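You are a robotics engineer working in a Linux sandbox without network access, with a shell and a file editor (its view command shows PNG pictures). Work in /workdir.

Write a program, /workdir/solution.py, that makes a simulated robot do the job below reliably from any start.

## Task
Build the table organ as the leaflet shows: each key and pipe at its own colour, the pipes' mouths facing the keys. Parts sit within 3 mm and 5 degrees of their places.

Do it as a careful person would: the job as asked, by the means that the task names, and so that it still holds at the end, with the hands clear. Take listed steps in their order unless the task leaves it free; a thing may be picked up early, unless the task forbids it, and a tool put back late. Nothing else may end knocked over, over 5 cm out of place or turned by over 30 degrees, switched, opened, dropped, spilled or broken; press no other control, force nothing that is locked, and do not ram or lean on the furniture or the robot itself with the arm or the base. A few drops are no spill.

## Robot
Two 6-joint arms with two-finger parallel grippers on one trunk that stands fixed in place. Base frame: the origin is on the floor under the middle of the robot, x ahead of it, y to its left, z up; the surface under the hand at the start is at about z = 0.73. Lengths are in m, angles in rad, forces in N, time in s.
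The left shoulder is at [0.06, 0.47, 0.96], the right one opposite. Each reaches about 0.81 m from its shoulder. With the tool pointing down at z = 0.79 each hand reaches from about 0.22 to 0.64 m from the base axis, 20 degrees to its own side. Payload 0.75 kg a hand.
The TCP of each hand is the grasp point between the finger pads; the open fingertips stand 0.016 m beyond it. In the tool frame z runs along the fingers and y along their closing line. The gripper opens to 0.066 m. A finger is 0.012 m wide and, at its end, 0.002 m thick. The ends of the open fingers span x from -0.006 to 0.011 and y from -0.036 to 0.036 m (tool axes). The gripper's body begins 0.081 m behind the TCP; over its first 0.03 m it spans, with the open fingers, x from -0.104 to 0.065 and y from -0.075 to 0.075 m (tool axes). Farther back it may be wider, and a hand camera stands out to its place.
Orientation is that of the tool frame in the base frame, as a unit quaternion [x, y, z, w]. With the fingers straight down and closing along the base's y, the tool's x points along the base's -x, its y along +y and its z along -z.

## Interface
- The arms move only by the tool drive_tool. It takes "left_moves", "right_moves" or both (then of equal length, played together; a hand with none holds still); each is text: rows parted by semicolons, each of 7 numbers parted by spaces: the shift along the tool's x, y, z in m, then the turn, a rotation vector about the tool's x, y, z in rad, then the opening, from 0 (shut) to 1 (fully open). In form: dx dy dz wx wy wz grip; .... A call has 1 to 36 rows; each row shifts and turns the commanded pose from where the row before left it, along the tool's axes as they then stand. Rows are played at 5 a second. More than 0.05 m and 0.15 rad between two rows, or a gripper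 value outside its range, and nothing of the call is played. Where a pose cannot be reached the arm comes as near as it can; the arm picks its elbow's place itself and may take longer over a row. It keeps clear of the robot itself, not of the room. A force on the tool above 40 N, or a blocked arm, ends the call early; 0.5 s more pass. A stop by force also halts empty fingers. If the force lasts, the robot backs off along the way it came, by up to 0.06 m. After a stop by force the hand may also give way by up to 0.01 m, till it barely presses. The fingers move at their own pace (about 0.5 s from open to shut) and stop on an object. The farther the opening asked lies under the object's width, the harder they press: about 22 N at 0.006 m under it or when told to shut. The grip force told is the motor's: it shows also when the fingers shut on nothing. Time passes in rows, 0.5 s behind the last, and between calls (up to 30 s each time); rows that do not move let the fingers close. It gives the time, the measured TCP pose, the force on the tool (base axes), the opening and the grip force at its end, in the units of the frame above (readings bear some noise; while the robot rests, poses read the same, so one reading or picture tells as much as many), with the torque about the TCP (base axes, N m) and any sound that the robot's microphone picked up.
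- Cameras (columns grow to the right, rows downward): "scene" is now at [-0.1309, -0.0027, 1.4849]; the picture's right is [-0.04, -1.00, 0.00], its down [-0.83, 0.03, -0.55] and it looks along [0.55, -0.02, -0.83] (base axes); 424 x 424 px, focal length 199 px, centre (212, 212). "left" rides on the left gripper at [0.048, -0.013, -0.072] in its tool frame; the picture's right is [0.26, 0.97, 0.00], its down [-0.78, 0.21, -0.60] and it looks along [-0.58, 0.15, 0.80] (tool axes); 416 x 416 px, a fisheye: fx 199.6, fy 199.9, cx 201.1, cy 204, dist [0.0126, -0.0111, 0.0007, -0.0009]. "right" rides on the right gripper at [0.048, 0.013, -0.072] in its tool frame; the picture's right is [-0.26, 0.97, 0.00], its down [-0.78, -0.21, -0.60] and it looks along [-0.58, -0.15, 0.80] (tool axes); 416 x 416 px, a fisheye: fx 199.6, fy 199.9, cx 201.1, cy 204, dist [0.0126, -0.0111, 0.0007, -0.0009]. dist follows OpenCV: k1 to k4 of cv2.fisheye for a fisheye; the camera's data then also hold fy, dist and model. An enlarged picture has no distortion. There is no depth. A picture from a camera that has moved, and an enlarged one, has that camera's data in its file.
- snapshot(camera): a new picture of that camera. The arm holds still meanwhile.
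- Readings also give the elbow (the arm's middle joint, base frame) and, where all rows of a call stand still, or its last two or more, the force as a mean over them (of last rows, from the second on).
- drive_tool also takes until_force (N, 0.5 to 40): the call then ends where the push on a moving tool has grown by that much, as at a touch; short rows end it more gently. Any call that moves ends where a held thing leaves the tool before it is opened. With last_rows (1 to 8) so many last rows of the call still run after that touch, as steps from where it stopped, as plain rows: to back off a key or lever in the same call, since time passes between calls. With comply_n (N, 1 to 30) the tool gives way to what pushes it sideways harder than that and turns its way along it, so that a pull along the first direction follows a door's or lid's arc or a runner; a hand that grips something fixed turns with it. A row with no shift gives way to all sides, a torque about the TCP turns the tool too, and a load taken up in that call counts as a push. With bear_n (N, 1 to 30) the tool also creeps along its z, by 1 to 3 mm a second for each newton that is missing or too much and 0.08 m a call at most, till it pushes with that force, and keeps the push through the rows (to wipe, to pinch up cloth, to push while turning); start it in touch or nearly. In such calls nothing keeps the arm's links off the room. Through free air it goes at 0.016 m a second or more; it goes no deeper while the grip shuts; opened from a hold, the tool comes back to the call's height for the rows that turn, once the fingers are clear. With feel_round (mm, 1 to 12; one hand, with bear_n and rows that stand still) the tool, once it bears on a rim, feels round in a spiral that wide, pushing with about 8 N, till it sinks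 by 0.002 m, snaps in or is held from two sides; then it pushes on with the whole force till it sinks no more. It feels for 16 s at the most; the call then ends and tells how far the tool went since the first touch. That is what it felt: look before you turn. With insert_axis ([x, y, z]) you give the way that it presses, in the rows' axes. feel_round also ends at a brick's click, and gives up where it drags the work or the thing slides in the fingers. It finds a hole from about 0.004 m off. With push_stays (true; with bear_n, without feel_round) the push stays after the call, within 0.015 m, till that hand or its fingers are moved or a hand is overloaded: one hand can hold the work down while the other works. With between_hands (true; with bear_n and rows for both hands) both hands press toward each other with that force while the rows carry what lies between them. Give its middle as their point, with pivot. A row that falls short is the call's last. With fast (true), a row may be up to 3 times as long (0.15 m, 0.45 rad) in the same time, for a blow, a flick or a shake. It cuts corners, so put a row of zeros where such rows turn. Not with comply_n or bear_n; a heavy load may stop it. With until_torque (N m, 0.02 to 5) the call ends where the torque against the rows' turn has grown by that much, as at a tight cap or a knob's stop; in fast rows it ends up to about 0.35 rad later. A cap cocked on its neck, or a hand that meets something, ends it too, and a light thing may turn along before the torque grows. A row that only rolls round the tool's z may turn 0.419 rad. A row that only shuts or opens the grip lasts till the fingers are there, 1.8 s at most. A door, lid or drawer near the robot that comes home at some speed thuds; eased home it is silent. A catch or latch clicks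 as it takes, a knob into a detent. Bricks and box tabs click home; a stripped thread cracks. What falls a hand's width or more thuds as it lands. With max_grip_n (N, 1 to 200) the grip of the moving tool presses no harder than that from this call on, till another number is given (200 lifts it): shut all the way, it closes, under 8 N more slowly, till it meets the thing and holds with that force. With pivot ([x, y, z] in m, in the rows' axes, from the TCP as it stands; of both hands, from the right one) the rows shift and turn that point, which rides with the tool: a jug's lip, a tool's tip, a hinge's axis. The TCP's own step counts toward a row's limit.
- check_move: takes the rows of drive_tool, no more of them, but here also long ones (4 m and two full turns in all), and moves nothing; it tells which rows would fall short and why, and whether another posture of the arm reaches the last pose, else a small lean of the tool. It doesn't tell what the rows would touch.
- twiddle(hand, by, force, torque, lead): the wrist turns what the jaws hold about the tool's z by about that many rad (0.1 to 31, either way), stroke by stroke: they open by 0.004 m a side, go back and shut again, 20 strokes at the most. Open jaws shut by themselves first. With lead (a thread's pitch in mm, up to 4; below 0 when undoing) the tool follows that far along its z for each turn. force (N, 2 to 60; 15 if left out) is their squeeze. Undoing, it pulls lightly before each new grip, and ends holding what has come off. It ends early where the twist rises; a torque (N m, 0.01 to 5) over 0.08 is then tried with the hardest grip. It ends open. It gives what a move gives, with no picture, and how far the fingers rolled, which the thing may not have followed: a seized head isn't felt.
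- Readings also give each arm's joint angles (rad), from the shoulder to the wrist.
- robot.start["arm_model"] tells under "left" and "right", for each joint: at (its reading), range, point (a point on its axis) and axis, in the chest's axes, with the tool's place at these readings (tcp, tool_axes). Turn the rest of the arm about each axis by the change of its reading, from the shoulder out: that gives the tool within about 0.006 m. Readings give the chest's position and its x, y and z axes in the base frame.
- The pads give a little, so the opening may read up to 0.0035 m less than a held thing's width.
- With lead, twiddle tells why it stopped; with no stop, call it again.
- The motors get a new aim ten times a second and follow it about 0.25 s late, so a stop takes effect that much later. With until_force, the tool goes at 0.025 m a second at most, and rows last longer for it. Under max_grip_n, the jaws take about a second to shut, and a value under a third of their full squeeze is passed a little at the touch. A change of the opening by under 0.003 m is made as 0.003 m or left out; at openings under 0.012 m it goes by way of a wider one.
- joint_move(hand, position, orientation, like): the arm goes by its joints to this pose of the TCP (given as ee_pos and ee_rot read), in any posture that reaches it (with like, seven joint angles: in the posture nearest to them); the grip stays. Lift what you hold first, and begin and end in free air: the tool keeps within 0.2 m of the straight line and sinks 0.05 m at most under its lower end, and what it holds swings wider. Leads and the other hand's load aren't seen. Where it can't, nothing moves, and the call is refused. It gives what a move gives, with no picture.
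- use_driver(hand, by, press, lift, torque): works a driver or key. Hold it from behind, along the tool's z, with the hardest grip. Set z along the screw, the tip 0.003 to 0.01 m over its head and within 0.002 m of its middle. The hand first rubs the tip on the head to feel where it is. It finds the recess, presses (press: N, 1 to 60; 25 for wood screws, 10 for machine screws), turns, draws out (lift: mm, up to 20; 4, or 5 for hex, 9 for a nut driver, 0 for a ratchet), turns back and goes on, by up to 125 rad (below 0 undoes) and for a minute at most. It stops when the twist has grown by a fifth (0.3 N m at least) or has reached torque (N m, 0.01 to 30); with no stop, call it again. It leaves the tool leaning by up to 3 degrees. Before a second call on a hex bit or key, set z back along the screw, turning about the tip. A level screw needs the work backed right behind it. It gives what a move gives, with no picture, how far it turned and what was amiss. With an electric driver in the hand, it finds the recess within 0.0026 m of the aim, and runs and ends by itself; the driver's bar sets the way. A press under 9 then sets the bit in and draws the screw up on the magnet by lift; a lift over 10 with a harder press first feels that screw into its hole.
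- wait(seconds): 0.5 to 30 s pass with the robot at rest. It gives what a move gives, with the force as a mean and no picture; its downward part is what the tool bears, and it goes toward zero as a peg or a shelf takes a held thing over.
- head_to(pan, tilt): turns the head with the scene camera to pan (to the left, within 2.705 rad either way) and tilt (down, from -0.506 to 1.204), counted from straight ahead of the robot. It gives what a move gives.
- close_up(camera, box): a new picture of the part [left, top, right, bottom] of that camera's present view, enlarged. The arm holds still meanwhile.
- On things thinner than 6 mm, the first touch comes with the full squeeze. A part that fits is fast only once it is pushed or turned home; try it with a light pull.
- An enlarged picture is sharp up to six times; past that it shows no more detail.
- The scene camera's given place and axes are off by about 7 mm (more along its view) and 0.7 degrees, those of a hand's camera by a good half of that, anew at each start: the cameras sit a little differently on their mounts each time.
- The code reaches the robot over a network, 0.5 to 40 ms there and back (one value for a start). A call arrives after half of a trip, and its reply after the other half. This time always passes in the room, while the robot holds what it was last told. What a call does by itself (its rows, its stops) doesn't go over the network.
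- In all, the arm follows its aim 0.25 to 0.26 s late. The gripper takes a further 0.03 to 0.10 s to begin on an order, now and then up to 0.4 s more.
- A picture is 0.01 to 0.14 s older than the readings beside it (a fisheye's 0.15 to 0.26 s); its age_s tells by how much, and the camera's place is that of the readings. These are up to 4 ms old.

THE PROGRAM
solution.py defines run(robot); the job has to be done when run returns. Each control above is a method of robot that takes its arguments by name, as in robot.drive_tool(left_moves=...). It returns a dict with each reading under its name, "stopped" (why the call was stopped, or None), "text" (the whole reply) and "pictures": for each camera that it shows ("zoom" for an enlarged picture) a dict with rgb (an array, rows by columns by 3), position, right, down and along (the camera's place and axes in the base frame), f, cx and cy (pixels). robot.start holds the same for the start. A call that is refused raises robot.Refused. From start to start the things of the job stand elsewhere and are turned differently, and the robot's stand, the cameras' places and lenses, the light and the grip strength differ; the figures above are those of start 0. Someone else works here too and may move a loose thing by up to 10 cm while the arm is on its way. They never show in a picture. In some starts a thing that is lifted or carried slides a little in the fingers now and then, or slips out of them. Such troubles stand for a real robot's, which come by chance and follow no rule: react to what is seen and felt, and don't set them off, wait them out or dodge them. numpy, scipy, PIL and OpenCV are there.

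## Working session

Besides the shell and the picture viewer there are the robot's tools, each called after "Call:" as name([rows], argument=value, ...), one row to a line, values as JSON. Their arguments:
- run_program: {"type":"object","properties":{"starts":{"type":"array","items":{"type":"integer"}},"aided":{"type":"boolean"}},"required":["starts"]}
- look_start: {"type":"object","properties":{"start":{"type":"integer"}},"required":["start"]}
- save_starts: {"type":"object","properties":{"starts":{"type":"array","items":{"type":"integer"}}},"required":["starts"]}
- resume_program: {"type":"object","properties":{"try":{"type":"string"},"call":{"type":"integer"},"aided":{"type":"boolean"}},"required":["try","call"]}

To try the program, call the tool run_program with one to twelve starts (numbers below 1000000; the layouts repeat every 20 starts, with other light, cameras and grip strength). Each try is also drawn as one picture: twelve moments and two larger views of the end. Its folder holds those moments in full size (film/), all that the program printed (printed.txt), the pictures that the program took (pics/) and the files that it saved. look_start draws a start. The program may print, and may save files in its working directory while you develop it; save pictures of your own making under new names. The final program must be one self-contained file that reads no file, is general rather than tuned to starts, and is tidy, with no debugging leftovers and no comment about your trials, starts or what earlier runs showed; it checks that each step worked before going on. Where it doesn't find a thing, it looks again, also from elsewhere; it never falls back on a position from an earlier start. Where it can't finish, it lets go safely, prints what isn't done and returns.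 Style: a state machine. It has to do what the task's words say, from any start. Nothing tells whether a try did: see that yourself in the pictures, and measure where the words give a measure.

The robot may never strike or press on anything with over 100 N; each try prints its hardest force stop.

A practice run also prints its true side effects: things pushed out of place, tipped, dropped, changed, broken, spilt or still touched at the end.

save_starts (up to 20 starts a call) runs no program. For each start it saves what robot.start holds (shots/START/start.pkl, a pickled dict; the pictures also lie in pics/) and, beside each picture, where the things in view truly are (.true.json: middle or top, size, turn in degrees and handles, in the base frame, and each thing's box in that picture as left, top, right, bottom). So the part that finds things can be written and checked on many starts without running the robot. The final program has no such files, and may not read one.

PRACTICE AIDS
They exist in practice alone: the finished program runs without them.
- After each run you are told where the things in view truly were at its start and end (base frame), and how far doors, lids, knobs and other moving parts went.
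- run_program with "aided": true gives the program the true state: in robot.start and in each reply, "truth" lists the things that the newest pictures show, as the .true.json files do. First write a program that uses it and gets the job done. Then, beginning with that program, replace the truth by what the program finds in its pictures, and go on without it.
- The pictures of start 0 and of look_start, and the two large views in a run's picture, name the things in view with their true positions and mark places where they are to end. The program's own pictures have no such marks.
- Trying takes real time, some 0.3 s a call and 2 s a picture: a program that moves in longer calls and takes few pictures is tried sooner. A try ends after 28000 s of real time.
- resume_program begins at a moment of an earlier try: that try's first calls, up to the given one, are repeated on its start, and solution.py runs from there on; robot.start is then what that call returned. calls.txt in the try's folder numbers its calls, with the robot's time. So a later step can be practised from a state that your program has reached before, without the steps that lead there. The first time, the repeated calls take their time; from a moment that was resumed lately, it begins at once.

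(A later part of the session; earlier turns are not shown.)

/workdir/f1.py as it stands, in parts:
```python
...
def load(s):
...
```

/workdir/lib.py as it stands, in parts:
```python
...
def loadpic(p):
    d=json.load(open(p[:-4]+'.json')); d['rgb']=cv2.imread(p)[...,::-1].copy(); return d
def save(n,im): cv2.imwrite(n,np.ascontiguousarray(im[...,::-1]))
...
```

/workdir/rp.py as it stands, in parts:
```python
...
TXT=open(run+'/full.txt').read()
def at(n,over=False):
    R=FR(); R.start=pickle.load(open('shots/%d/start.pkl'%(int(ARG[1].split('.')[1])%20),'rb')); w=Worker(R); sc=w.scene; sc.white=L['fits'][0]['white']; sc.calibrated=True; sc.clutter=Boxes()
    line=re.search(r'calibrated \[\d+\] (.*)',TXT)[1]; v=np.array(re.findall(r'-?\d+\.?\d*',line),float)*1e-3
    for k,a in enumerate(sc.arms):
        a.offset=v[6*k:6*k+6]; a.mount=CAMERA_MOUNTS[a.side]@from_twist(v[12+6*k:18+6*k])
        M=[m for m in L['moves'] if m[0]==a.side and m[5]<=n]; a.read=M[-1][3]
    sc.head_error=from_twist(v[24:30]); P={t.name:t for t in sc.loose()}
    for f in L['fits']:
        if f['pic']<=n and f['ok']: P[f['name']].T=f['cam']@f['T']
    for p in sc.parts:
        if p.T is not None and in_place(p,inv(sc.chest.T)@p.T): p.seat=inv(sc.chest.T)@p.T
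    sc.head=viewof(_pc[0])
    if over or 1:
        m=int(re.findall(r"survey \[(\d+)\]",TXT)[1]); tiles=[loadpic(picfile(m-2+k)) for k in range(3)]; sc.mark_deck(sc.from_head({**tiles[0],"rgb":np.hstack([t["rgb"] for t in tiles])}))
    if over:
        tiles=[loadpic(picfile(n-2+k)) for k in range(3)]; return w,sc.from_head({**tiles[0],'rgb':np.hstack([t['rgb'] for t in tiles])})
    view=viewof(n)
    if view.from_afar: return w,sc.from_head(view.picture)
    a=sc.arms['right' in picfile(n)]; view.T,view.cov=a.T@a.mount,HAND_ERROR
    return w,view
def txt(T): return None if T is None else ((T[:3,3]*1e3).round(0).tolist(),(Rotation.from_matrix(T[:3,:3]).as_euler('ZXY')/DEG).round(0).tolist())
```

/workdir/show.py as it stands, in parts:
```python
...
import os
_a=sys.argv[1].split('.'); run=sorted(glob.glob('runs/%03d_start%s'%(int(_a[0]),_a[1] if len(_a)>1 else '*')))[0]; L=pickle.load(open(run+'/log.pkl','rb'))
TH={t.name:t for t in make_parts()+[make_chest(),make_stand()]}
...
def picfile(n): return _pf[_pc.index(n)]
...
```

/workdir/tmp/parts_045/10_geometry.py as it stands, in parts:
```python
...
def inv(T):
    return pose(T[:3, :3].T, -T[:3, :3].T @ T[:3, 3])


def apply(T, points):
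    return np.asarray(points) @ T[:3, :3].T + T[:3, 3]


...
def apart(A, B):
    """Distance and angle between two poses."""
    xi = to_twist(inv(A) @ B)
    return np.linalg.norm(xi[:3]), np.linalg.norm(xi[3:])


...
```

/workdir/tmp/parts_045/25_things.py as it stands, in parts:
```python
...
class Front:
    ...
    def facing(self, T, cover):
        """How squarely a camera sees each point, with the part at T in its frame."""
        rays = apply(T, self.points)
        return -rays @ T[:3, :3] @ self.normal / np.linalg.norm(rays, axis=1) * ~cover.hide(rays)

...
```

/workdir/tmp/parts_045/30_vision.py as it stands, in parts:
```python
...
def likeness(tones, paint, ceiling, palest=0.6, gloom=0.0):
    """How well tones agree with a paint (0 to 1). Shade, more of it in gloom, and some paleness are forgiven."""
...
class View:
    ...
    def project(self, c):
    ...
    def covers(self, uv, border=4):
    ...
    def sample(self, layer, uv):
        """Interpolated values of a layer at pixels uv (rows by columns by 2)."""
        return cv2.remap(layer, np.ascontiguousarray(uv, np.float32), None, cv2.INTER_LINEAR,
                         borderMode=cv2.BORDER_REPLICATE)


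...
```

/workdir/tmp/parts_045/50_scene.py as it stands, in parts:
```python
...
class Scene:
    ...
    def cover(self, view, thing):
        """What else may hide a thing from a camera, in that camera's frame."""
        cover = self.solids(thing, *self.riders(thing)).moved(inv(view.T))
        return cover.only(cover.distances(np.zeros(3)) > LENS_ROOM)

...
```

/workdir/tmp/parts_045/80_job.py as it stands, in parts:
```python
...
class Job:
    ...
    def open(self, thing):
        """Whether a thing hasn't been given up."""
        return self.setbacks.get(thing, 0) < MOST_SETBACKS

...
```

```bash
cd /workdir && sed -n 74,84p runs/046_start270/calls.txt | cut -c1-120; cat > t73.py <<'E'
exec(open('rp.py').read())
for f in L['fits']:
    if f['pic']<=106 and f['name'] in('purple pipe','pink pipe'): print(f['pic'],f['name'],f['ok'],'%.2f'%f['share'],f['found'],txt(f['cam']@f['T']))
a=loadpic(picfile(76))['rgb']; b=loadpic(picfile(82))['rgb']; c=loadpic(picfile(1084))['rgb']
print(a.shape,b.shape)
r=lambda im:cv2.resize(im,(500,500),interpolation=cv2.INTER_CUBIC)
h=a.shape[0]
save('tmp/show.png',np.hstack([r(a[int(.1*h):int(.6*h),int(.5*h):]),r(b),r(c[int(.1*h):int(.6*h),int(.5*h):])]))
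E
python t73.py 46.270; cat parts/25_things.py
```

```text
74 90.9 s close_up
75 90.9 s close_up
76 91.0 s close_up
77 91.0 s close_up
78 91.0 s close_up
79 99.1 s joint_move
80 100.5 s joint_move
81 101.5 s wait
82 101.5 s snapshot
83 101.9 s close_up
84 102.0 s close_up
13 pink pipe True 0.72 59 ([521.0, 187.0, 734.0], [-114.0, -0.0, 0.0])
13 pink pipe True 0.72 59 ([520.0, 187.0, 735.0], [-115.0, -0.0, 0.0])
13 pink pipe False 0.13 10 ([358.0, -237.0, 713.0], [-177.0, -1.0, -1.0])
13 pink pipe False 0.15 10 ([358.0, -216.0, 704.0], [-144.0, -2.0, -1.0])
13 purple pipe False 0.19 14 ([349.0, -235.0, 719.0], [-173.0, 0.0, -1.0])
13 purple pipe False 0.17 12 ([353.0, -235.0, 715.0], [-165.0, -1.0, -1.0])
13 purple pipe False 0.17 12 ([351.0, -235.0, 715.0], [-177.0, -0.0, -1.0])
13 purple pipe False 0.40 36 ([552.0, 276.0, 763.0], [-51.0, 1.0, -1.0])
13 pink pipe True 0.74 55 ([518.0, 186.0, 738.0], [-117.0, -0.0, 0.0])
13 pink pipe True 0.74 53 ([519.0, 186.0, 736.0], [-129.0, -0.0, 0.0])
13 pink pipe True 0.68 53 ([573.0, 286.0, 744.0], [-137.0, -0.0, 0.0])
13 pink pipe True 0.69 54 ([573.0, 286.0, 744.0], [-138.0, -1.0, 0.0])
13 pink pipe True 0.78 58 ([521.0, 187.0, 734.0], [-114.0, -0.0, 0.0])
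13 purple pipe True 0.76 56 ([577.0, 287.0, 737.0], [-139.0, -0.0, 0.0])
78 pink pipe True 0.68 56 ([508.0, 191.0, 736.0], [-114.0, -0.0, 0.0])
78 pink pipe True 0.68 56 ([508.0, 191.0, 735.0], [-114.0, -0.0, 0.0])
78 pink pipe False 0.15 12 ([388.0, -245.0, 736.0], [-170.0, -0.0, -0.0])
78 pink pipe False 0.16 12 ([388.0, -254.0, 736.0], [-177.0, 0.0, -0.0])
78 purple pipe False 0.14 11 ([386.0, -206.0, 736.0], [-175.0, -0.0, -0.0])
78 purple pipe False 0.11 10 ([387.0, -221.0, 736.0], [-156.0, -0.0, 0.0])
78 purple pipe False 0.13 10 ([387.0, -207.0, 735.0], [-177.0, -0.0, -0.0])
78 purple pipe False 0.10 8 ([389.0, -185.0, 735.0], [-49.0, 0.0, 0.0])
78 pink pipe True 0.72 51 ([568.0, 294.0, 737.0], [-131.0, 0.0, 0.0])
78 pink pipe True 0.74 53 ([507.0, 190.0, 736.0], [-116.0, 0.0, -0.0])
78 pink pipe True 0.73 54 ([507.0, 191.0, 736.0], [-115.0, 0.0, 0.0])
78 pink pipe True 0.68 50 ([567.0, 294.0, 737.0], [-134.0, -0.0, -0.0])
78 pink pipe True 0.73 54 ([508.0, 191.0, 736.0], [-114.0, -0.0, 0.0])
78 pink pipe True 0.74 55 ([508.0, 191.0, 735.0], [-114.0, -0.0, 0.0])
78 pink pipe False 0.15 12 ([388.0, -245.0, 736.0], [-170.0, -0.0, -0.0])
78 pink pipe False 0.16 12 ([388.0, -254.0, 736.0], [-177.0, 0.0, -0.0])
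78 purple pipe False 0.14 11 ([386.0, -206.0, 736.0], [-175.0, -0.0, -0.0])
78 purple pipe False 0.11 10 ([387.0, -221.0, 736.0], [-156.0, -0.0, 0.0])
78 purple pipe False 0.13 10 ([387.0, -207.0, 735.0], [-177.0, -0.0, -0.0])
78 purple pipe False 0.10 8 ([389.0, -185.0, 735.0], [-49.0, 0.0, 0.0])
82 purple pipe True 0.77 60 ([563.0, 292.0, 737.0], [-138.0, 0.0, -0.0])
85 purple pipe True 0.77 33 ([564.0, 292.0, 736.0], [-138.0, 0.0, -0.0])
106 pink pipe True 0.75 27 ([566.0, 293.0, 735.0], [-132.0, 0.0, -0.0])
106 purple pipe True 0.76 56 ([564.0, 292.0, 736.0], [-139.0, -0.0, -0.0])
(424, 424, 3) (416, 416, 3)
SURE = 0.3
LEANS = (-12, 12, -24, 24)


class Grasp:
    """A tool pose in a part's frame, the part's width between the fingers, and how awkward the hold is.

    A grasp that leans off the part's faces holds it askew, somewhere between itself and the grasp square.
    """

    def __init__(self, T, width, cost=0.0):
        self.T, self.width, self.cost, self.square = T, width, cost, self
        self.body = apply(T, -0.1 * Z)

    @property
    def leans(self):
        return self.square is not self


def grasps_on(spots, axis, width, approach, tilts, leans=()):
    """Grasps that close along an axis, or lean off it, with the fingertips as deep as the spots (mm, with a cost)."""
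    found = []
    for (spot, cost), tilt, closing in product(spots, tilts, (axis, -axis)):
        for lean in (0, *leans):
            turn = Rotation.from_rotvec(np.cross(axis, approach) * lean * DEG) * Rotation.from_rotvec(axis * tilt * DEG)
            y, z = turn.apply([closing, approach])
            R = np.column_stack([np.cross(y, z), y, z])
            corner = 5.2 * abs(np.sin(tilt * DEG)) + 0.3 * width * abs(np.sin(lean * DEG))
            T = pose(R, (spot - corner * approach) * MM - R @ FINGERTIP)
            found.append(Grasp(T, width * MM, cost + (tilt / 70) ** 2 + abs(lean) / 8))
            if lean:
                found[-1].square = found[-2].square
    return found


class Rest:
    """A way to rest, and the patch of paint (at mark, in mm) by which the thing is then found."""

    def __init__(self, R, height, paint, mark, axis=None, length=0):
        self.T, self.paint, self.mark = pose(R, Z * height * MM), paint, np.array(mark) * MM
        self.axis, self.length = axis, length * MM


class Front:
    """The face that tells a part from its look-alike turns: points on it (mm) have a paint where other faces are plain."""

    def __init__(self, points, normal, paint, plain):
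        self.points, self.normal, self.paint, self.plain = np.array(list(points)) * MM, normal, PAINT[paint], PAINT[plain]

    def facing(self, T, cover):
        """How squarely a camera sees each point, with the part at T in its frame."""
        rays = apply(T, self.points)
        return -rays @ T[:3, :3] @ self.normal / np.linalg.norm(rays, axis=1) * ~cover.hide(rays)

    def support(self, view, T, cover):
        """From 1 where a picture shows the paint at all the points, to -1 where it shows them plain."""
        rays = apply(T, self.points)
        uv, gloom = view.project(rays), np.interp(np.linalg.norm(rays, axis=1), *HAND_SHADOW)
        tones = view.sample(view.tones, uv[None])[0]
        painted, plain = (likeness(tones, paint, view.ceiling, gloom=gloom) for paint in (self.paint, self.plain))
        support = np.mean((painted - plain) * (self.facing(T, cover) > 0.25) * view.covers(uv))
        return support if abs(support) > SURE / 2 else 0.0


class Thing:
    """Something on the table. T is its pose in the base frame, or None while that isn't known.

    rests are the ways in which it is laid out, falls those in which it may land. Once it has been lost
    from sight after being handled, it may lie in any of its look-alike turns, the twins, and support
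    tells how much speaks for each. not_at are the poses at which it seemed to be, but couldn't be taken.
    """

    def __init__(self, name, shape, rests, falls=()):
        self.name, self.shape, self.rests, self.falls = name, shape, rests, list(falls)
        self.surface = shape.boxes.surface(0.015)
        self.long = np.ptp(self.surface[:, 0]) > 0.3
        self.T, self.handled, self.twins, self.support, self.not_at = None, False, [np.eye(4)], np.ones(1), []

    @property
    def unsure(self):
        return len(self.twins) > 1 and self.support[0] < SURE

    def likely_poses(self):
        return [self.T @ turn for turn, support in zip(self.twins, self.support) if support >= self.support[0]]

    def width_support(self, line, width):
        """-1 for each twin that isn't that wide along a line, if there is one that is."""
        wrong = np.array([abs(2 * np.abs(line @ turn[:3, :3]) @ self.shape.boxes.half[0] - width) > 0.003 for turn in self.twins])
        return -1.0 * (wrong & ~wrong.all())

    def boxes(self):
        return Boxes() if self.T is None else self.shape.boxes.moved(self.T)

    def extent(self, T):
        points = apply(T, self.surface)
        return np.array([points.min(0), points.max(0)])


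class Part(Thing):
    """A thing with a home (in the chest's frame), which its feet enter straight down over depth.

    seat is its pose on the chest once it is built in. spare grasps serve when it has fallen over.
    core is a point midway between each pair of faces that the fingers may grip.
    """

    def __init__(self, kind, name, shape, rests, falls, home, depth, feet, grasps, spare, core, front, turns=()):
        super().__init__(name, shape, rests, falls)
        self.core, self.front = np.array(core) * MM, front
        self.twins += [pose(R, self.core - R @ self.core) for R in turns]
        self.kind, self.depth, self.feet, self.grasps, self.spare = kind, depth * MM, np.array(feet) * MM, grasps, spare
        self.square = [g for g in grasps if not g.leans]
        self.homes = [flat(*np.array(home) * MM, yaw) for yaw in ((0, np.pi) if kind == "bridge" else (0,))]
        self.seat, self.step = None, 0

    def home_near(self, D):
        return min(self.homes, key=lambda home: apart(home, D)[1])

    def locks(self, other):
        """Whether this part, once seated, keeps the hands from lifting another out."""
        return self.name == "key rail" and other.kind == "key" or self.kind == "pipe" and other.kind == "bridge"

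    def squared(self, T):
        """The tool pose T on this part as the flat pads make it: square to two faces, with the part in their middle."""
        line, tip = max((X, Y, Z, -X, -Y, -Z), key=lambda axis: axis @ T[:3, 1]), apply(T, FINGERTIP)
        R = Rotation.align_vectors([line], [T[:3, 1]])[0].as_matrix() @ T[:3, :3]
        return pose(R, tip + line * (line @ (self.core - tip)) - R @ FINGERTIP)


def make_chest():
    return Thing("chest", chest_shape(), [Rest(np.eye(3), CHEST_HEIGHT, "teak", (0, 0, -8), X, 360)])


def wall_grasps():
    """Grasps of the chest by the wall between a slot and the end beside it."""
    spots = [((side * (SLOT_X + 11.7), y, -7), 0) for side in (-1, 1) for y in (RAIL_Y, RACK_Y)]
    return grasps_on(spots, X, 10.6, -Z, (0, -15, 15, -30, 30))


def make_stand():
    return Thing("pipe stand", stand_shape(), [Rest(np.eye(3), 0, "oak", (0, 0, 30), X, 230)])


def camera_height(grasp):
    return apply(grasp.T, CAMERA_MOUNTS["left"][:3, 3] * (1, 0, 1))[2]


def make_key(i):
    """From a grasp that holds the hand's camera low, little but the key's end is seen."""
    colour, tilts, along = COLOURS[i], (0, -12, 12, -24, 24, -34, 34, -44, 44), (-32, -14, 10, 32)
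    grasps = grasps_on([((0, y, 4.5), abs(y) / 200) for y in along], X, 20, -Z, tilts, LEANS)
    for end in (-1, 1):
        grasps += grasps_on([((0, 32 * end, 4.5), 0.2)], X, 20, -Z, (-54 * end, -64 * end))
    for grasp in grasps:
        grasp.cost += max(0, 2 - camera_height(grasp) / 0.03) ** 2
    grasps = [grasp for grasp in grasps if camera_height(grasp.square) > 0.028]
    spare = grasps_on([((0, y, 11), 0) for y in along], X, 20, Z, tilts[:7], LEANS)
    for side in (-1, 1):
        spare += grasps_on([((-5 * side, y, 7), 0) for y in (-28, 10, 32)], Z, 15, -side * X, tilts[:7], LEANS)
    rests = [Rest(np.eye(3), 0, colour, (0, y, 11), Y, length) for y, length in ((17, 55), (8, 80))]
    falls = [Rest(Ry(side * 90 * DEG), 10, colour, (-6 * side, 0, 7), Y, 88) for side in (-1, 1)]
    falls.append(Rest(Ry(np.pi), 15.5, colour, (0, 0, 3), Y, 88))
    front = Front(product((-5, 0, 5), range(-38, -15, 5), [16]), Z, "ivory", colour)
    turns = [Ry(roll * DEG) @ Rz(end * DEG) for roll in (0, 180, -90, 90) for end in (0, 180)]
    return Part("key", colour + " key", key_shape(colour), rests, falls, (NOTE_X[i], KEY_Y, 0), 12,
                [(0, 2, 0), (0, 32, 0)], grasps, spare, (0, 0, 7.3), front, turns[1:])


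def make_bridge(name, paint, legs, height, y, **finish):
    tilts, along = (0, -15, 15, -30, 30, -42, 42, -52, 52), (0, -36, 36, -72, 72)
    grasps = grasps_on([((x, 0, legs - 4), (x / 80) ** 2) for x in along], Y, 32, -Z, tilts, LEANS)
    spare = grasps_on([((x, 0, height - 2.5), (x / 80) ** 2) for x in along], Y, 32, Z, tilts[:5], LEANS)
    for side in (-1, 1):
        spots = [((x, -4 * side, (legs + height) / 2), (x / 80) ** 2) for x in along]
        spare += grasps_on(spots, Z, height - legs, -side * Y, tilts[:5], LEANS)
    rests = [Rest(np.eye(3), 0, paint, (0, 0, height - 2), X, 328)]
    falls = [Rest(Rx(side * 90 * DEG), 16, paint, (0, 6 * side, height - 4), X, 328) for side in (-1, 1)]
    falls.append(Rest(Rx(np.pi), height, paint, (0, 0, legs + 2), X, 304))
    front = Front(product(range(-144, 145, 36), [0], [height]), Z, paint, paint)
    return Part("bridge", name, bridge_shape(paint, legs, height, **finish), rests, falls, (0, y, -10), 10,
                [-SLOT_X * X, SLOT_X * X], grasps, spare, (0, 0, (legs + height) / 2), front)


def make_pipe(i):
    colour, width, height = COLOURS[i], PIPE_WIDTHS[i], PIPE_HEIGHTS[i]
    tilts = (0, -20, 20, -35, 35, -50, 50, -65, 65, -80, 80)
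    spots = [((0, 0, height - d), d / 200) for d in (20, 40, 62)]
    grasps = grasps_on(spots, X, width, -Z, tilts) + grasps_on(spots, Y, width, -Z, tilts)
    for side in (-1, 1):
        shallow = [((0, -4.5 * side, height - d), 0.3) for d in (20, 40)]
        grasps += grasps_on(shallow, X, width, -Z, side * np.array([50, 65, 80]))
    spare = []
    for axis, approach in ((X, Y), (X, -Y), (Y, X), (Y, -X)):
        spots = [(z * Z + (width / 2 - 6) * approach, 0) for z in (75, height / 2 + 23, height - 20)]
        spare += grasps_on(spots, axis, width, approach, tilts[:5], LEANS)
    rests = [Rest(np.eye(3), 6, colour, (0, -width / 2, height - 11), None, width)]
    falls = [Rest(Rx(90 * DEG) @ Rz(k * 90 * DEG), width / 2, "pine", (0, 0, height / 2 + 23), Z, height - 46) for k in range(4)]
    front = Front(product((-4, 0, 4), [-width / 2], (53, 59, height - 13, height - 9)), -Y, colour, "pine")
    return Part("pipe", colour + " pipe", pipe_shape(colour, width, height), rests, falls, (NOTE_X[i], RACK_Y, -10), 40,
                [(0, 0, 0), (0, 0, 30)], grasps, spare, (0, 0, 0), front, [Rz(k * 90 * DEG) for k in (1, 2, 3)])


def make_parts():
    """All parts, in the leaflet's order and numbered by its steps."""
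    rail = make_bridge("key rail", "black", 27, 37, RAIL_Y, rounding=0.45)
    rack = make_bridge("pipe rack", "pine", 32, 40, RACK_Y, hole=15.8)
    keys, pipes = [make_key(i) for i in range(8)], [make_pipe(i) for i in range(8)]
    steps = keys[:4], keys[4:], [rail], [rack], pipes[:4], pipes[4:]
    for number, step in enumerate(steps):
        for part in step:
            part.step = number
    return sum(steps, [])
```

View /workdir/tmp/show.png

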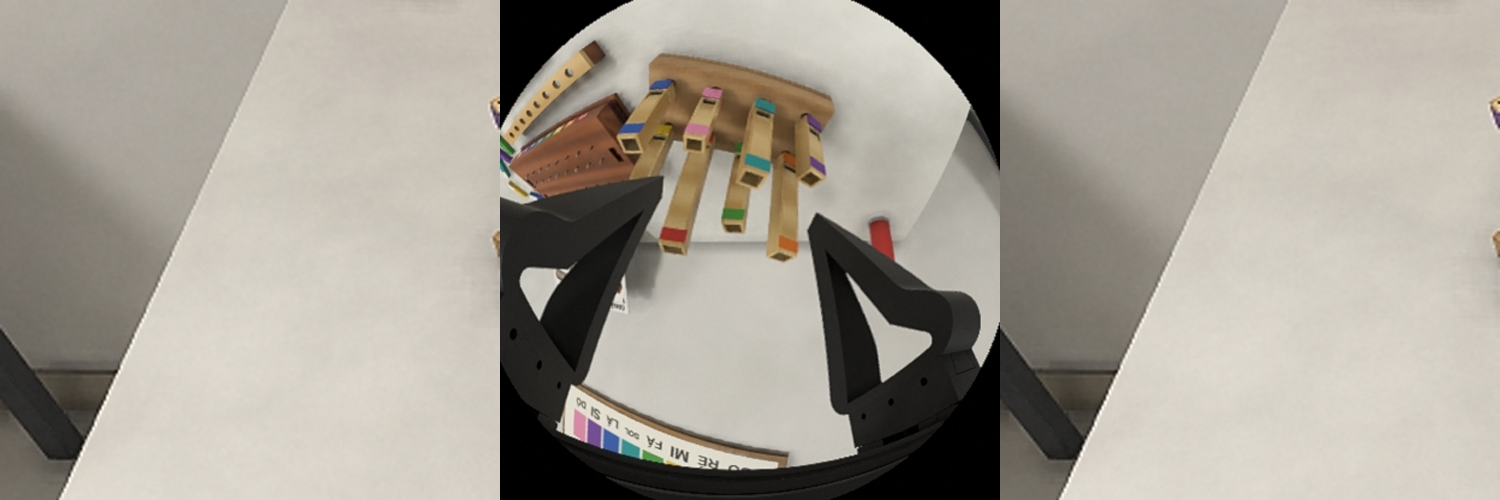

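```bash
cd /workdir && cat parts/30_vision.py; grep -n "PAINT\|PIPE_HEIGHTS =\|PIPE_WIDTHS =\|STAND_HOLES\|LIP_HEIGHT" parts/20_parts.py; sed -n '/^PAINT/,/^$/p' parts/20_parts.py; sed -n '/^def pipe_shape/,/^$/p' parts/20_parts.py
```

```text
# ---------------------------------------------------------------- seeing

TONE = np.array([[1, -0.5, 1 / 3], [-1, -0.5, 1 / 3], [0, 1, 1 / 3]], np.float32)
BRIGHTEST = 247
ROBOT_BLACK = {"scene": 0.26, "left": 0.195, "right": 0.195}


def tone(rgb):
    """Two log colour ratios and the log brightness of white-balanced colours."""
    r, g, b = np.moveaxis(np.log(np.asarray(rgb, np.float32) + 0.03), -1, 0)
    return np.stack([r - g, b - (r + g) / 2, (r + g + b) / 3], -1)


PAINT_COLOUR = np.array([p[0] for p in PAINTS.values()], np.float32) / 100
PAINT_TONE = tone(PAINT_COLOUR)
PAINT_RANGE = np.array([p[1] for p in PAINTS.values()], np.float32)


def uncut(tones, paint, ceiling):
    """Tones as they would be if they were of a paint, and the camera didn't cut its colours off at a ceiling."""
    logs, own = tones @ np.linalg.inv(TONE), np.log(PAINT_COLOUR[paint] + 0.03)
    cut = logs > np.log(np.add(ceiling, 0.03))
    shade = np.where(cut, 0, logs - own).min(-1, keepdims=True)
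    return np.where(cut, np.maximum(logs, own + shade), logs) @ TONE


def likeness(tones, paint, ceiling, palest=0.6, gloom=0.0):
    """How well tones agree with a paint (0 to 1). Shade, more of it in gloom, and some paleness are forgiven."""
    u, v, light = np.moveaxis(uncut(tones, paint, ceiling) if min(ceiling) < 0.9 else tones, -1, 0)
    u0, v0, light0 = np.moveaxis(PAINT_TONE[paint], -1, 0)
    du, dv, shade, glare = np.moveaxis(PAINT_RANGE[paint], -1, 0)
    strength = np.clip((u * u0 + v * v0) / (u0 * u0 + v0 * v0 + 1e-6), palest, 1)
    bright = np.maximum(light - light0, 0) / glare + np.maximum(light0 - gloom - light, 0) / shade
    return np.exp(-0.5 * (((u - strength * u0) / du) ** 2 + ((v - strength * v0) / dv) ** 2 + bright ** 2))


@cache
def paint_table(ceiling):
    """For each colour, in steps of 1/32 of white, the paint that it is most like, or -1."""
    colours = np.moveaxis(np.indices((40, 40, 40)), 0, -1) / 32 + 1 / 64
    scores = np.array([likeness(tone(colours), p, ceiling, palest=0.85) for p in range(PAINT["hole"])])
    scores[:PAINT["ivory"], (colours > ceiling).all(-1)] = 0
    return np.where(scores.max(0) > 0.15, scores.argmax(0), -1).astype(np.int8)


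def colour_between(pixels, low, high):
    """The middling colour of the pixels whose brightness lies between two percentiles."""
    light = pixels.sum(1)
    low, high = np.percentile(light, [low, high])
    return np.median(pixels[(light >= low) & (light <= high)], 0)


def white_of(rgb, black):
    """The colour of the lit table and walls in a picture. Where they are too bright for it, the robot's black tells."""
    p = np.asarray(rgb)[::3, ::3].astype(float)
    middle = p[np.hypot(*np.indices(p.shape[:2]) - len(p) / 2) < 0.45 * len(p)]
    lit = p[p.sum(2) > 0.5 * np.percentile(p.sum(2), 95)]
    hue = lit / lit.sum(1, keepdims=True)
    white = colour_between(lit[np.abs(hue - np.median(hue, 0)).max(1) < 0.025], 55, 90)
    return np.maximum(white, colour_between(middle, 5, 15) / black) if white.min() > BRIGHTEST else white


class View:
    """A white-balanced picture with its lens, and the camera's pose T with its spread cov."""

    def __init__(self, picture, white):
        self.picture = picture
        self.image = cv2.GaussianBlur((np.asarray(picture["rgb"]) / white).astype(np.float32), (0, 0), 0.6)
        self.tones, self.ceiling = tone(self.image), tuple(BRIGHTEST / white)
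        self.labels = paint_table(self.ceiling)[tuple(np.moveaxis(np.minimum(self.image * 32, 39).astype(int), -1, 0))]
        self.focal = np.array([picture["f"], picture.get("fy", picture["f"])], float)
        self.centre = np.array([picture["cx"], picture["cy"]], float) - PIXEL_ORIGIN
        self.dist = picture.get("dist")
        self.from_afar = self.dist is None
        axes = np.array([picture["right"], picture["down"], picture["along"]]).T
        self.T = self.read = pose(Rotation.from_matrix(axes).as_matrix(), picture["position"])
        self.cov = spread(8, 0.7)

    def project(self, c):
        if self.dist is None:
            return self.centre + self.focal * c[..., :2] / np.maximum(c[..., 2:], 1e-4)
        r = np.hypot(c[..., 0], c[..., 1]) + 1e-12
        t = np.minimum(np.arctan2(r, c[..., 2]), 1.7)
        t2, k = t * t, self.dist
        scale = t * (1 + t2 * (k[0] + t2 * (k[1] + t2 * (k[2] + t2 * k[3])))) / r
        return self.centre + self.focal * c[..., :2] * scale[..., None]

    def on_level(self, uv, z):
        """Where the rays of pixels meet the level z."""
        ray = (np.asarray(uv) - self.centre) / self.focal
        if self.dist is not None:
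            angle = np.minimum(np.linalg.norm(ray, axis=-1, keepdims=True) + 1e-9, 1.4)
            ray = ray * np.tan(angle) / angle
        ray = ray @ self.T[:3, :2].T + self.T[:3, 2]
        return self.T[:3, 3] + ray * (z - self.T[2, 3]) / np.minimum(ray[..., 2:], -0.02)

    def clear_of(self, boxes, mask):
        """The part of a mask that is in the picture and that boxes (in the base frame) don't take up."""
        uv = np.argwhere(mask)[:, ::-1]
        uv = uv[self.covers(uv, 0)]
        points, boxes = apply(inv(self.T), self.on_level(uv, TABLE)), boxes.moved(inv(self.T))
        for k in np.flatnonzero(boxes.distances(np.zeros(3)) > LENS_ROOM):
            free = ~boxes.only([k]).hide(points)
            uv, points = uv[free], points[free]
        mask = np.zeros(mask.shape, np.uint8)
        mask[uv[:, 1], uv[:, 0]] = 1
        return mask

    def blobs(self, paint, ignore, gap):
        """The pixels of each patch of a paint. Patches that are nearer to each other than gap count as one."""
        mask = cv2.morphologyEx(self.clear_of(ignore, self.labels == PAINT[paint]), cv2.MORPH_OPEN, np.ones((3, 3)))
        _, index, stats, _ = cv2.connectedComponentsWithStats(cv2.dilate(mask, np.ones((gap, gap))))
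        index *= mask
        patches = [np.argwhere(index[y:y + h, x:x + w] == k)[:, ::-1] + (x, y) for k, (x, y, w, h, _) in enumerate(stats) if k]
        return [pixels for pixels in patches if len(pixels) >= 12]

    def shows(self, paint, point, radius):
        """Whether there is some of a paint within a radius of a point in the base frame."""
        c = apply(inv(self.T), point)
        (u, v), r = self.project(c).astype(int), int(self.focal[0] * radius / np.linalg.norm(c)) + 1
        return c[2] > 0 and (self.labels[max(v - r, 0):max(v + r, 0), max(u - r, 0):max(u + r, 0)] == PAINT[paint]).sum() >= 10

    def covers(self, uv, border=4):
        h, w = self.image.shape[:2]
        ok = (uv[..., 0] > border) & (uv[..., 0] < w - border) & (uv[..., 1] > border) & (uv[..., 1] < h - border)
        if self.dist is not None:
            ray = (uv - self.centre) / self.focal
            angle = np.linalg.norm(ray, axis=-1)
            ahead_of_hand = 0.8 * np.cos(angle) - 0.6 * ray[..., 1] * np.sinc(angle / np.pi)
            ok &= (angle < FISHEYE_RIM) & (ahead_of_hand > 0.075)
        return ok

    def sample(self, layer, uv):
        """Interpolated values of a layer at pixels uv (rows by columns by 2)."""
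        return cv2.remap(layer, np.ascontiguousarray(uv, np.float32), None, cv2.INTER_LINEAR,
                         borderMode=cv2.BORDER_REPLICATE)


class Outline:
    """The edge points of a shape that a camera sees when the shape is at T in its frame.

    The points of one edge err alike, so those of a long edge weigh less.
    """

    def __init__(self, view, shape, T, cover, spacing=3.0):
        eye = inv(T)[:3, 3] - shape.points
        eye /= np.linalg.norm(eye, axis=1, keepdims=True)
        facing = np.einsum("nsk,nk->ns", shape.normals, eye)
        c = apply(T, shape.points)
        uv = view.project(c)
        along = view.project(c + 1e-4 * shape.tangents @ T[:3, :3].T) - uv
        pixels = np.linalg.norm(along, axis=1) / 1e-4 * EDGE_STEP
        every = np.maximum(1, np.round(spacing / np.maximum(pixels, 1e-3)))
        keep = (facing.max(1) > 0.15) & view.covers(uv) & (shape.ranks % every == 0) & (c[:, 2] > 0.01)
        keep = np.flatnonzero(keep & ~(shape.smooth & (facing.min(1) > 0.08)))
        outside = shape.points[keep] + 0.4 * MM * (shape.normals[keep].sum(1) + eye[keep])
        keep = keep[~(shape.boxes.moved(T) + cover).hide(apply(T, outside))]
        main = (facing[keep, 1] > facing[keep, 0]).astype(int)
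        self.index = keep
        edge = np.cumsum(shape.ranks == 0)[keep]
        self.weight = 1 / (1 + np.bincount(edge)[edge] * spacing / EDGE_RUN) / EDGE_NOISE ** 2
        self.points, self.uv = shape.points[keep], uv[keep]
        self.gloom, self.ceiling = np.interp(np.linalg.norm(c[keep], axis=1), *HAND_SHADOW), view.ceiling
        self.inner = shape.paints[keep, main]
        self.outer = np.where(facing[keep, 1 - main] > 0.08, shape.paints[keep, 1 - main], -1)
        self.grazing = np.abs(facing[keep, 1 - main] - 0.07) < 0.06
        normal = along[keep, ::-1] * [1, -1]
        normal /= np.linalg.norm(normal, axis=1, keepdims=True) + 1e-12
        into = view.project(c[keep] + 1e-4 * shape.inward[keep, main] @ T[:3, :3].T) - self.uv
        self.normal = normal * -np.sign((normal * into).sum(1))[:, None]

    def agreement(self, inner, outer):
        """How much the tones on the two sides (points along the last axis but one) look like the edge."""
        known = self.outer >= 0
        step = inner - outer
        size = (step ** 2).sum(-1)
        expected = PAINT_TONE[self.inner] - PAINT_TONE[self.outer]
        right_way = ~known | (self.inner == self.outer) | ((step * expected).sum(-1) > 0)
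        beyond = np.where(known, likeness(outer, self.outer, self.ceiling, gloom=self.gloom),
                          1 - 0.7 * likeness(outer, self.inner, self.ceiling))
        return np.sqrt(likeness(inner, self.inner, self.ceiling, gloom=self.gloom) * beyond) * right_way * size / (size + 0.02)


class Fit:
    """A shape's pose in a camera's frame, with the information and support that the picture gives.

    share is the part of the outline that was found, least_share that of the edges which tell of its worst direction.
    """

    def __init__(self, T, info, prior, stiffness, found, seen, least_share=0.0):
        self.T, self.info, self.cov, self.found = T, info, np.linalg.inv(info + stiffness), found
        away = to_twist(inv(prior) @ T)
        self.share, self.surprise = found / max(seen, 1), away @ stiffness @ away
        self.score, self.least_share = found * self.share, least_share


def rough_score(view, shape, T, cover):
    """How much of a shape's outline at T has the right paint just inside it and another outside."""
    line = Outline(view, shape, T, cover, spacing=4.0)
    if len(line.points) < 8:
        return 0.0
    limit = np.array(view.labels.shape[::-1]) - 1
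    inner, outer = (view.labels[tuple(np.clip(line.uv + s * line.normal, 0, limit).round().astype(int).T[::-1])] for s in (-3, 5))
    return np.mean((inner == line.inner) * np.where((outer != line.inner) | (line.outer == line.inner), 1.0, 0.4))


def search(view, shape, T, cov, cover, rng):
    """The pose within the spread cov around T whose edges agree best with the picture's colours."""
    root = np.linalg.cholesky(cov + 1e-14 * np.eye(6))
    best, scale = np.zeros((1, 6)), 1.25
    for count, reach in ((1500, 4.0), (500, 3.0), (400, 2.5), (300, 2.0), (200, 2.0)):
        line = Outline(view, shape, T @ from_twist(root @ best[0]), cover, spacing=6.0)
        if len(line.points) < 8:
            break
        trials = best[rng.integers(len(best), size=count)] + scale * rng.standard_normal((count, 6))
        trials[:len(best)] = best
        xi = trials @ root.T
        turns = T[:3, :3] @ Rotation.from_rotvec(xi[:, 3:]).as_matrix()
        uv = view.project(line.points @ turns.transpose(0, 2, 1) + apply(T, xi[:, :3])[:, None])
        inner, outer = (view.sample(view.tones, uv + s * reach * line.normal) for s in (-1, 1))
        useful = line.inner != line.outer
        score = (line.agreement(inner, outer) * view.covers(uv, 0)) @ useful / max(useful.sum(), 1)
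        best = trials[np.argsort(0.002 * (trials ** 2).sum(1) - score)[:12]]
        scale *= 0.42
    return T @ from_twist(root @ best[0])


def edge_offsets(view, line, reach):
    """For each outline point: how far along its normal the picture's edge is, how sure that is, and whether shade or glare veils it."""
    steps = np.arange(-np.ceil(reach) - 2.5, np.ceil(reach) + 2.51, 0.5)
    uv = line.uv + steps[:, None, None] * line.normal
    side = line.normal[:, ::-1] * [1, -1]
    profile = sum(view.sample(view.image, uv + s * side) for s in (-1, 0, 1)) / 3
    tones = tone(profile)
    slope = np.linalg.norm(profile[6:-2] - profile[2:-6], axis=-1)
    before, here, after = slope[:-2], slope[1:-1], slope[2:]
    peak = (here >= before) & (here > after) & (here > 0.02)
    offset = steps[5:-5, None] + 0.25 * (before - after) / np.minimum(before - 2 * here + after, -1e-9)
    quality = line.agreement(tones[1:-9], tones[9:-1]) * peak
    pick = (quality * np.exp(-np.minimum(offset / reach, 9) ** 2)).argmax(0)
    n, middle = np.arange(len(pick)), len(steps) // 2
    shaded = (likeness(tones[middle - 4], BLACK, view.ceiling) > 0.4) & (line.inner != BLACK)
    glaring = (profile[middle - 4:middle + 5] > view.ceiling).all((0, 2)) & (1.25 * PAINT_COLOUR[line.inner] > view.ceiling).all(1)
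    return offset[pick, n], quality[pick, n], shaded | glaring


def edge_jacobian(view, line, T):
    """How far each outline point moves along its normal for a small twist of the shape."""
    c = apply(T, line.points)
    uv = view.project(c)
    pull = np.stack([((view.project(c + 1e-6 * a) - uv) * line.normal).sum(1) for a in T[:3, :3].T], 1) / 1e-6
    return np.hstack([pull, np.cross(line.points, pull)])


def refine(view, shape, T, prior, cov, cover, reaches=(4.0, 2.5, 1.5, 1.2)):
    """Draws a shape's outline onto the picture's edges, held to the pose prior by the spread cov."""
    stiffness = np.linalg.inv(cov + 1e-14 * np.eye(6))
    fit = Fit(T, np.zeros((6, 6)), prior, stiffness, 0, 0)
    for reach in reaches:
        line = Outline(view, shape, T, cover)
        if len(line.points) < 8:
            break
        offset, quality, veiled = edge_offsets(view, line, reach)
        J = edge_jacobian(view, line, T)
        weight = np.clip(2 * quality - 0.2, 0, 1) * np.where(line.grazing, 0.2, 1) * line.weight
        offset = np.where(weight > 0, offset, 0)
        away, xi = to_twist(inv(prior) @ T), np.zeros(6)
        for width in np.geomspace(reach, max(0.3 * reach, 0.45), 5):
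            w = weight / (1 + ((offset - J @ xi) / width) ** 2) ** 2
            info = J.T @ (J * w[:, None])
            xi = np.linalg.solve(info + stiffness, J.T @ (w * offset) - stiffness @ away)
        T = T @ from_twist(xi)
        counts = (line.inner != line.outer) & ~veiled
        agree = (quality > 0.2) & (np.abs(offset - J @ xi) < 1 / min(1, *view.ceiling))
        shown, due = (stiffness + J.T @ (J * (line.weight * which)[:, None]) for which in (agree & counts, counts))
        least_share = np.linalg.eigvals(np.linalg.solve(due, shown)).real.min()
        fit = Fit(T, info, prior, stiffness, int((agree & counts).sum()), int(counts.sum()), least_share)
    return fit


def locate(view, shape, T, cov, cover, tries=2):
    """Finds a shape that is expected at T (camera frame) within the spread cov."""
    fits = [refine(view, shape, T, T, cov, cover)]
    rng = np.random.default_rng(0)
    for _ in range(tries):
        if max(f.share for f in fits) > 0.88:
            break
        fits.append(refine(view, shape, search(view, shape, T, cov, cover, rng), T, cov, cover))
    return max(fits, key=lambda f: f.score * np.exp(-f.surprise / 80))


def slid(view, shape, fit, cov, cover):
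    """A long, even shape still fits fairly well after it has been moved along itself. Tries it all along that line."""
    T = max((fit.T @ shift(x) for x in np.arange(-0.12, 0.121, 0.003)), key=lambda T: rough_score(view, shape, T, cover))
    other = refine(view, shape, T, T, cov, cover)
    return other if other.share > fit.share + 0.05 and other.found > fit.found else fit
13:PAINTS = {
27:PAINT = {name: i for i, name in enumerate(PAINTS)}
28:BLACK = PAINT["black"]
29:COLOURS = list(PAINTS)[:8]
95:        self.paints = np.array([[PAINT[f[2]] for f in r[3]] for r in self.rows])
113:PIPE_HEIGHTS = 54 + 156 * 2 ** (-SEMITONES / 12)
114:PIPE_WIDTHS = 26 - 0.8 * np.arange(8)
116:LIP_HEIGHT = 56 * MM
118:STAND_HOLES = np.array(list(product((-87, -29, 29, 87), (-36.5, 36.5), (6,)))) * MM
PAINTS = {
    "red": ((85, 29, 27), VIVID), "orange": ((103, 57, 24), VIVID), "yellow": ((99, 86, 26), VIVID),
    "green": ((38, 74, 34), VIVID), "teal": ((22, 66, 68), (0.2, 0.16, 0.55, 0.25)),
    "blue": ((26, 43, 83), VIVID), "purple": ((55, 34, 75), VIVID), "pink": ((100, 62, 80), VIVID),
    "ivory": ((108, 106, 102), (0.07, 0.1, 0.55, 0.25)),
    "teak": ((66, 42, 30), (0.14, 0.18, 0.45, 0.3)),
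    "pine": ((90, 76, 51), (0.08, 0.12, 0.5, 0.3)),
    "oak": ((68, 53, 37), (0.07, 0.1, 0.35, 0.2)),
    "grey": ((85, 85, 85), (0.06, 0.1, 0.4, 0.12)),
    "black": ((22, 22, 23), (0.2, 0.18, 1.0, 0.5)),
    "hole": ((24, 13, 7), (0.5, 0.6, 1.5, 0.6)),
    "dark": ((22, 21, 20), (1.5, 1.5, 1.5, 0.6)),
    "bore": ((48, 39, 23), (0.15, 0.25, 0.9, 0.35)),
}
PAINT = {name: i for i, name in enumerate(PAINTS)}
BLACK = PAINT["black"]
COLOURS = list(PAINTS)[:8]

def pipe_shape(colour, width, height):
    """The origin is the tip of the foot; the mouth faces -y."""
    s, w = Shape(), width / 2
    s.block((-w, -w, 46), (w, w, height), "pine")
    s.block((-w + 0.3, -w - 3, 47), (w - 0.3, -w, 65), colour, omit=("+y",))
    s.patch((0, 0, height), (w - 3) * X, (w - 3) * Y, "bore", "pine")
    for z, toward in ((height - 18, Z), (height - 4, -Z)):
        s.seam((-w, -w, z), (w, -w, z), -Y, toward, colour, "pine")
    s.rod(14.8, 18, 46, "teak")
    s.rod(10, 1.5, 10.5, "teak")
    s.solid((-3.4, -3.4, 0), (3.4, 3.4, 18))
    s.solid((-5, -5, 18), (5, 5, 46))
    return s.done()
```

```bash
cd /workdir && sed -n 1,25p show.py | cut -c1-260; cat > t74.py <<'E'
import sys,glob,re,os
rows=[]
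for d in sorted(glob.glob('runs/0[34]*_start*')):
    if not os.path.exists(d+'/log.pkl'): continue
    r,s=re.match(r'runs/(\d+)_start(\d+)',d).groups(); sys.argv=['','%d.%s'%(int(r),s)]
    try:
        exec(open('rp.py').read())
        n=int(re.findall(r"survey \[(\d+)\]",TXT)[1]); w,view=at(n,True)
    except Exception as e: print(d,repr(e)[:60]); continue
    sc=w.scene
    for p in sc.parts:
        if p.kind!='pipe': continue
        F=[f for f in L['fits'] if f['name']==p.name and f['ok'] and f['pic']>n+5]
        if not F: continue
        T=F[0]['cam']@F[0]['T']
        G=[f for f in L['fits'] if f['name']==p.name and f['ok'] and f['pic']==n and apart(f['cam']@f['T'],T)[0]<.01]
        p.T=(lambda f:f['cam']@f['T'])(max(G,key=lambda f:f['share'])) if G else None
    for p in sc.parts:
        if p.kind!='pipe' or p.T is None: continue
        T=inv(view.T)@p.T; f=p.front; uv=view.project(apply(T,f.points)); vis=(f.facing(T,sc.cover(view,p))>.25)*view.covers(uv)
        tones=view.sample(view.tones,uv[None])[0]
        lk=np.array([(likeness(tones,c,view.ceiling)*vis).mean() for c in range(8)])
        lab=view.labels[uv[:,1].round().astype(int),uv[:,0].round().astype(int)]
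        vt=np.array([((lab==c)*vis).mean() for c in range(8)])
        rows.append((d[5:],f.paint,vis.mean(),lk,vt))
import pickle; pickle.dump(rows,open('tmp/t74.pkl','wb')); print(len(rows))
E
time python t74.py 2>&1 | tail
```

```text
exec(open('lib.py').read())
import os
_a=sys.argv[1].split('.'); run=sorted(glob.glob('runs/%03d_start%s'%(int(_a[0]),_a[1] if len(_a)>1 else '*')))[0]; L=pickle.load(open(run+'/log.pkl','rb'))
TH={t.name:t for t in make_parts()+[make_chest(),make_stand()]}
_pc=[int(l.split()[0]) for l in open(run+'/calls.txt') if l.split()[-1] in('snapshot','close_up')]
_pf=[f for f in sorted(glob.glob(run+'/pics/*.png'),key=lambda f:int(os.path.basename(f).split('_')[0])) if not os.path.basename(f).startswith('000')]
assert len(_pc)==len(_pf),(len(_pc),len(_pf))
def picfile(n): return _pf[_pc.index(n)]
def viewof(n):
    f=picfile(n); cam=os.path.basename(f)[:-4].split('_')[1]; cam='scene' if cam=='zoom' else cam
    return View(loadpic(f),L['fits'][0]['white'][cam])
if __name__=='__main__':
    ims=[];names=[]
    for n in map(int,sys.argv[2].split(',')):
        v=viewof(n); F=[f for f in L['fits'] if f['pic']==n]; s=832/v.image.shape[0]
        ims.append(overlay(v,[(TH[f['name']].shape,f['T'],Boxes(*f['cover'])) for f in F],s)); names.append('%d '%n+' '.join('%s %.2f'%(f['name'][:7],f['share']) for f in F))
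    c=int(sys.argv[3]) if len(sys.argv)>3 else min(3,len(ims))
    save('tmp/show.png',grid(ims,c,min(832,1500//c),names))
940
real	6m20.714s
user	6m13.992s
sys	0m1.846s
```

```bash
cd /workdir && python - <<'E'
import pickle,numpy as np
np.set_printoptions(precision=2,suppress=True,linewidth=200)
R=pickle.load(open('tmp/t74.pkl','rb')); C='red orange yellow green teal blue purple pink'.split()
for c in range(8):
    r=[x for x in R if x[1]==c]; lk=np.array([x[3] for x in r]); vt=np.array([x[4] for x in r])
    o=np.delete(lk,c,1).max(1); ov=np.delete(vt,c,1).max(1)
    print(C[c],len(r),'own-other lk',np.percentile(lk[:,c]-o,[0,2,10,50]),'votes',np.percentile(vt[:,c]-ov,[0,2,10,50]),'own lk',np.percentile(lk[:,c],[0,2,10,50]),'other mean',lk.mean(0))
for x in R:
    if x[3].argmax()!=x[1] or x[4].argmax()!=x[1]: print(x[0],C[x[1]],'vis %.2f'%x[2],x[3],x[4])
E
```

```text
red 119 own-other lk [0.21 0.24 0.36 0.51] votes [0.42 0.5  0.5  0.67] own lk [0.22 0.27 0.36 0.52] other mean [0.52 0.01 0.   0.   0.   0.   0.   0.  ]
orange 115 own-other lk [0.   0.   0.41 0.66] votes [0.   0.   0.5  0.67] own lk [0.   0.   0.42 0.68] other mean [0.  0.6 0.  0.  0.  0.  0.  0. ]
yellow 119 own-other lk [0.25 0.26 0.32 0.49] votes [0.5  0.5  0.5  0.83] own lk [0.25 0.28 0.33 0.51] other mean [0.   0.01 0.51 0.   0.   0.   0.   0.  ]
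green 119 own-other lk [0.25 0.3  0.39 0.48] votes [0.5  0.5  0.5  0.75] own lk [0.27 0.34 0.39 0.48] other mean [0.   0.   0.   0.52 0.   0.   0.   0.  ]
teal 115 own-other lk [0.   0.24 0.85 0.99] votes [0.   0.05 0.95 1.  ] own lk [0.   0.26 0.87 0.99] other mean [0.   0.   0.   0.   0.94 0.   0.   0.  ]
blue 119 own-other lk [0.77 0.8  0.86 0.94] votes [0.83 1.   1.   1.  ] own lk [0.77 0.82 0.87 0.94] other mean [0.   0.   0.   0.   0.01 0.93 0.   0.  ]
purple 115 own-other lk [0.   0.   0.36 0.92] votes [-0.17  0.    0.4   1.  ] own lk [0.   0.   0.53 0.98] other mean [0.   0.   0.   0.   0.   0.   0.88 0.05]
pink 119 own-other lk [-0.11  0.84  0.89  0.94] votes [-0.17  1.    1.    1.  ] own lk [0.41 0.88 0.93 0.98] other mean [0.01 0.   0.   0.   0.   0.   0.04 0.96]
030_start90 purple vis 0.00 [0. 0. 0. 0. 0. 0. 0. 0.] [0. 0. 0. 0. 0. 0. 0. 0.]
031_start111 orange vis 0.00 [0. 0. 0. 0. 0. 0. 0. 0.] [0. 0. 0. 0. 0. 0. 0. 0.]
031_start111 purple vis 0.00 [0. 0. 0. 0. 0. 0. 0. 0.] [0. 0. 0. 0. 0. 0. 0. 0.]
032_start106 orange vis 0.00 [0. 0. 0. 0. 0. 0. 0. 0.] [0. 0. 0. 0. 0. 0. 0. 0.]
032_start106 purple vis 0.00 [0. 0. 0. 0. 0. 0. 0. 0.] [0. 0. 0. 0. 0. 0. 0. 0.]
032_start110 purple vis 0.00 [0. 0. 0. 0. 0. 0. 0. 0.] [0. 0. 0. 0. 0. 0. 0. 0.]
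032_start131 orange vis 0.00 [0. 0. 0. 0. 0. 0. 0. 0.] [0. 0. 0. 0. 0. 0. 0. 0.]
032_start131 purple vis 0.00 [0. 0. 0. 0. 0. 0. 0. 0.] [0. 0. 0. 0. 0. 0. 0. 0.]
035_start206 orange vis 0.00 [0. 0. 0. 0. 0. 0. 0. 0.] [0. 0. 0. 0. 0. 0. 0. 0.]
035_start206 teal vis 0.00 [0. 0. 0. 0. 0. 0. 0. 0.] [0. 0. 0. 0. 0. 0. 0. 0.]
035_start206 purple vis 0.00 [0. 0. 0. 0. 0. 0. 0. 0.] [0. 0. 0. 0. 0. 0. 0. 0.]
035_start210 purple vis 0.00 [0. 0. 0. 0. 0. 0. 0. 0.] [0. 0. 0. 0. 0. 0. 0. 0.]
035_start211 orange vis 0.00 [0. 0. 0. 0. 0. 0. 0. 0.] [0. 0. 0. 0. 0. 0. 0. 0.]
035_start211 purple vis 0.00 [0. 0. 0. 0. 0. 0. 0. 0.] [0. 0. 0. 0. 0. 0. 0. 0.]
036_start226 orange vis 0.00 [0. 0. 0. 0. 0. 0. 0. 0.] [0. 0. 0. 0. 0. 0. 0. 0.]
036_start230 purple vis 0.50 [0.   0.   0.   0.   0.   0.   0.29 0.21] [0.   0.   0.   0.   0.   0.   0.   0.17]
036_start231 orange vis 0.00 [0. 0. 0. 0. 0. 0. 0. 0.] [0. 0. 0. 0. 0. 0. 0. 0.]
036_start231 teal vis 0.50 [0.   0.   0.   0.01 0.19 0.03 0.   0.  ] [0. 0. 0. 0. 0. 0. 0. 0.]
036_start231 purple vis 0.00 [0. 0. 0. 0. 0. 0. 0. 0.] [0. 0. 0. 0. 0. 0. 0. 0.]
045_start251 orange vis 0.00 [0. 0. 0. 0. 0. 0. 0. 0.] [0. 0. 0. 0. 0. 0. 0. 0.]
045_start251 purple vis 0.00 [0. 0. 0. 0. 0. 0. 0. 0.] [0. 0. 0. 0. 0. 0. 0. 0.]
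046_start270 pink vis 1.00 [0.   0.   0.   0.   0.   0.   0.52 0.41] [0.   0.   0.   0.   0.   0.   0.5  0.33]
046_start271 orange vis 0.00 [0. 0. 0. 0. 0. 0. 0. 0.] [0. 0. 0. 0. 0. 0. 0. 0.]
046_start271 teal vis 0.50 [0.   0.   0.   0.01 0.2  0.03 0.   0.  ] [0. 0. 0. 0. 0. 0. 0. 0.]
046_start271 purple vis 0.00 [0. 0. 0. 0. 0. 0. 0. 0.] [0. 0. 0. 0. 0. 0. 0. 0.]
```

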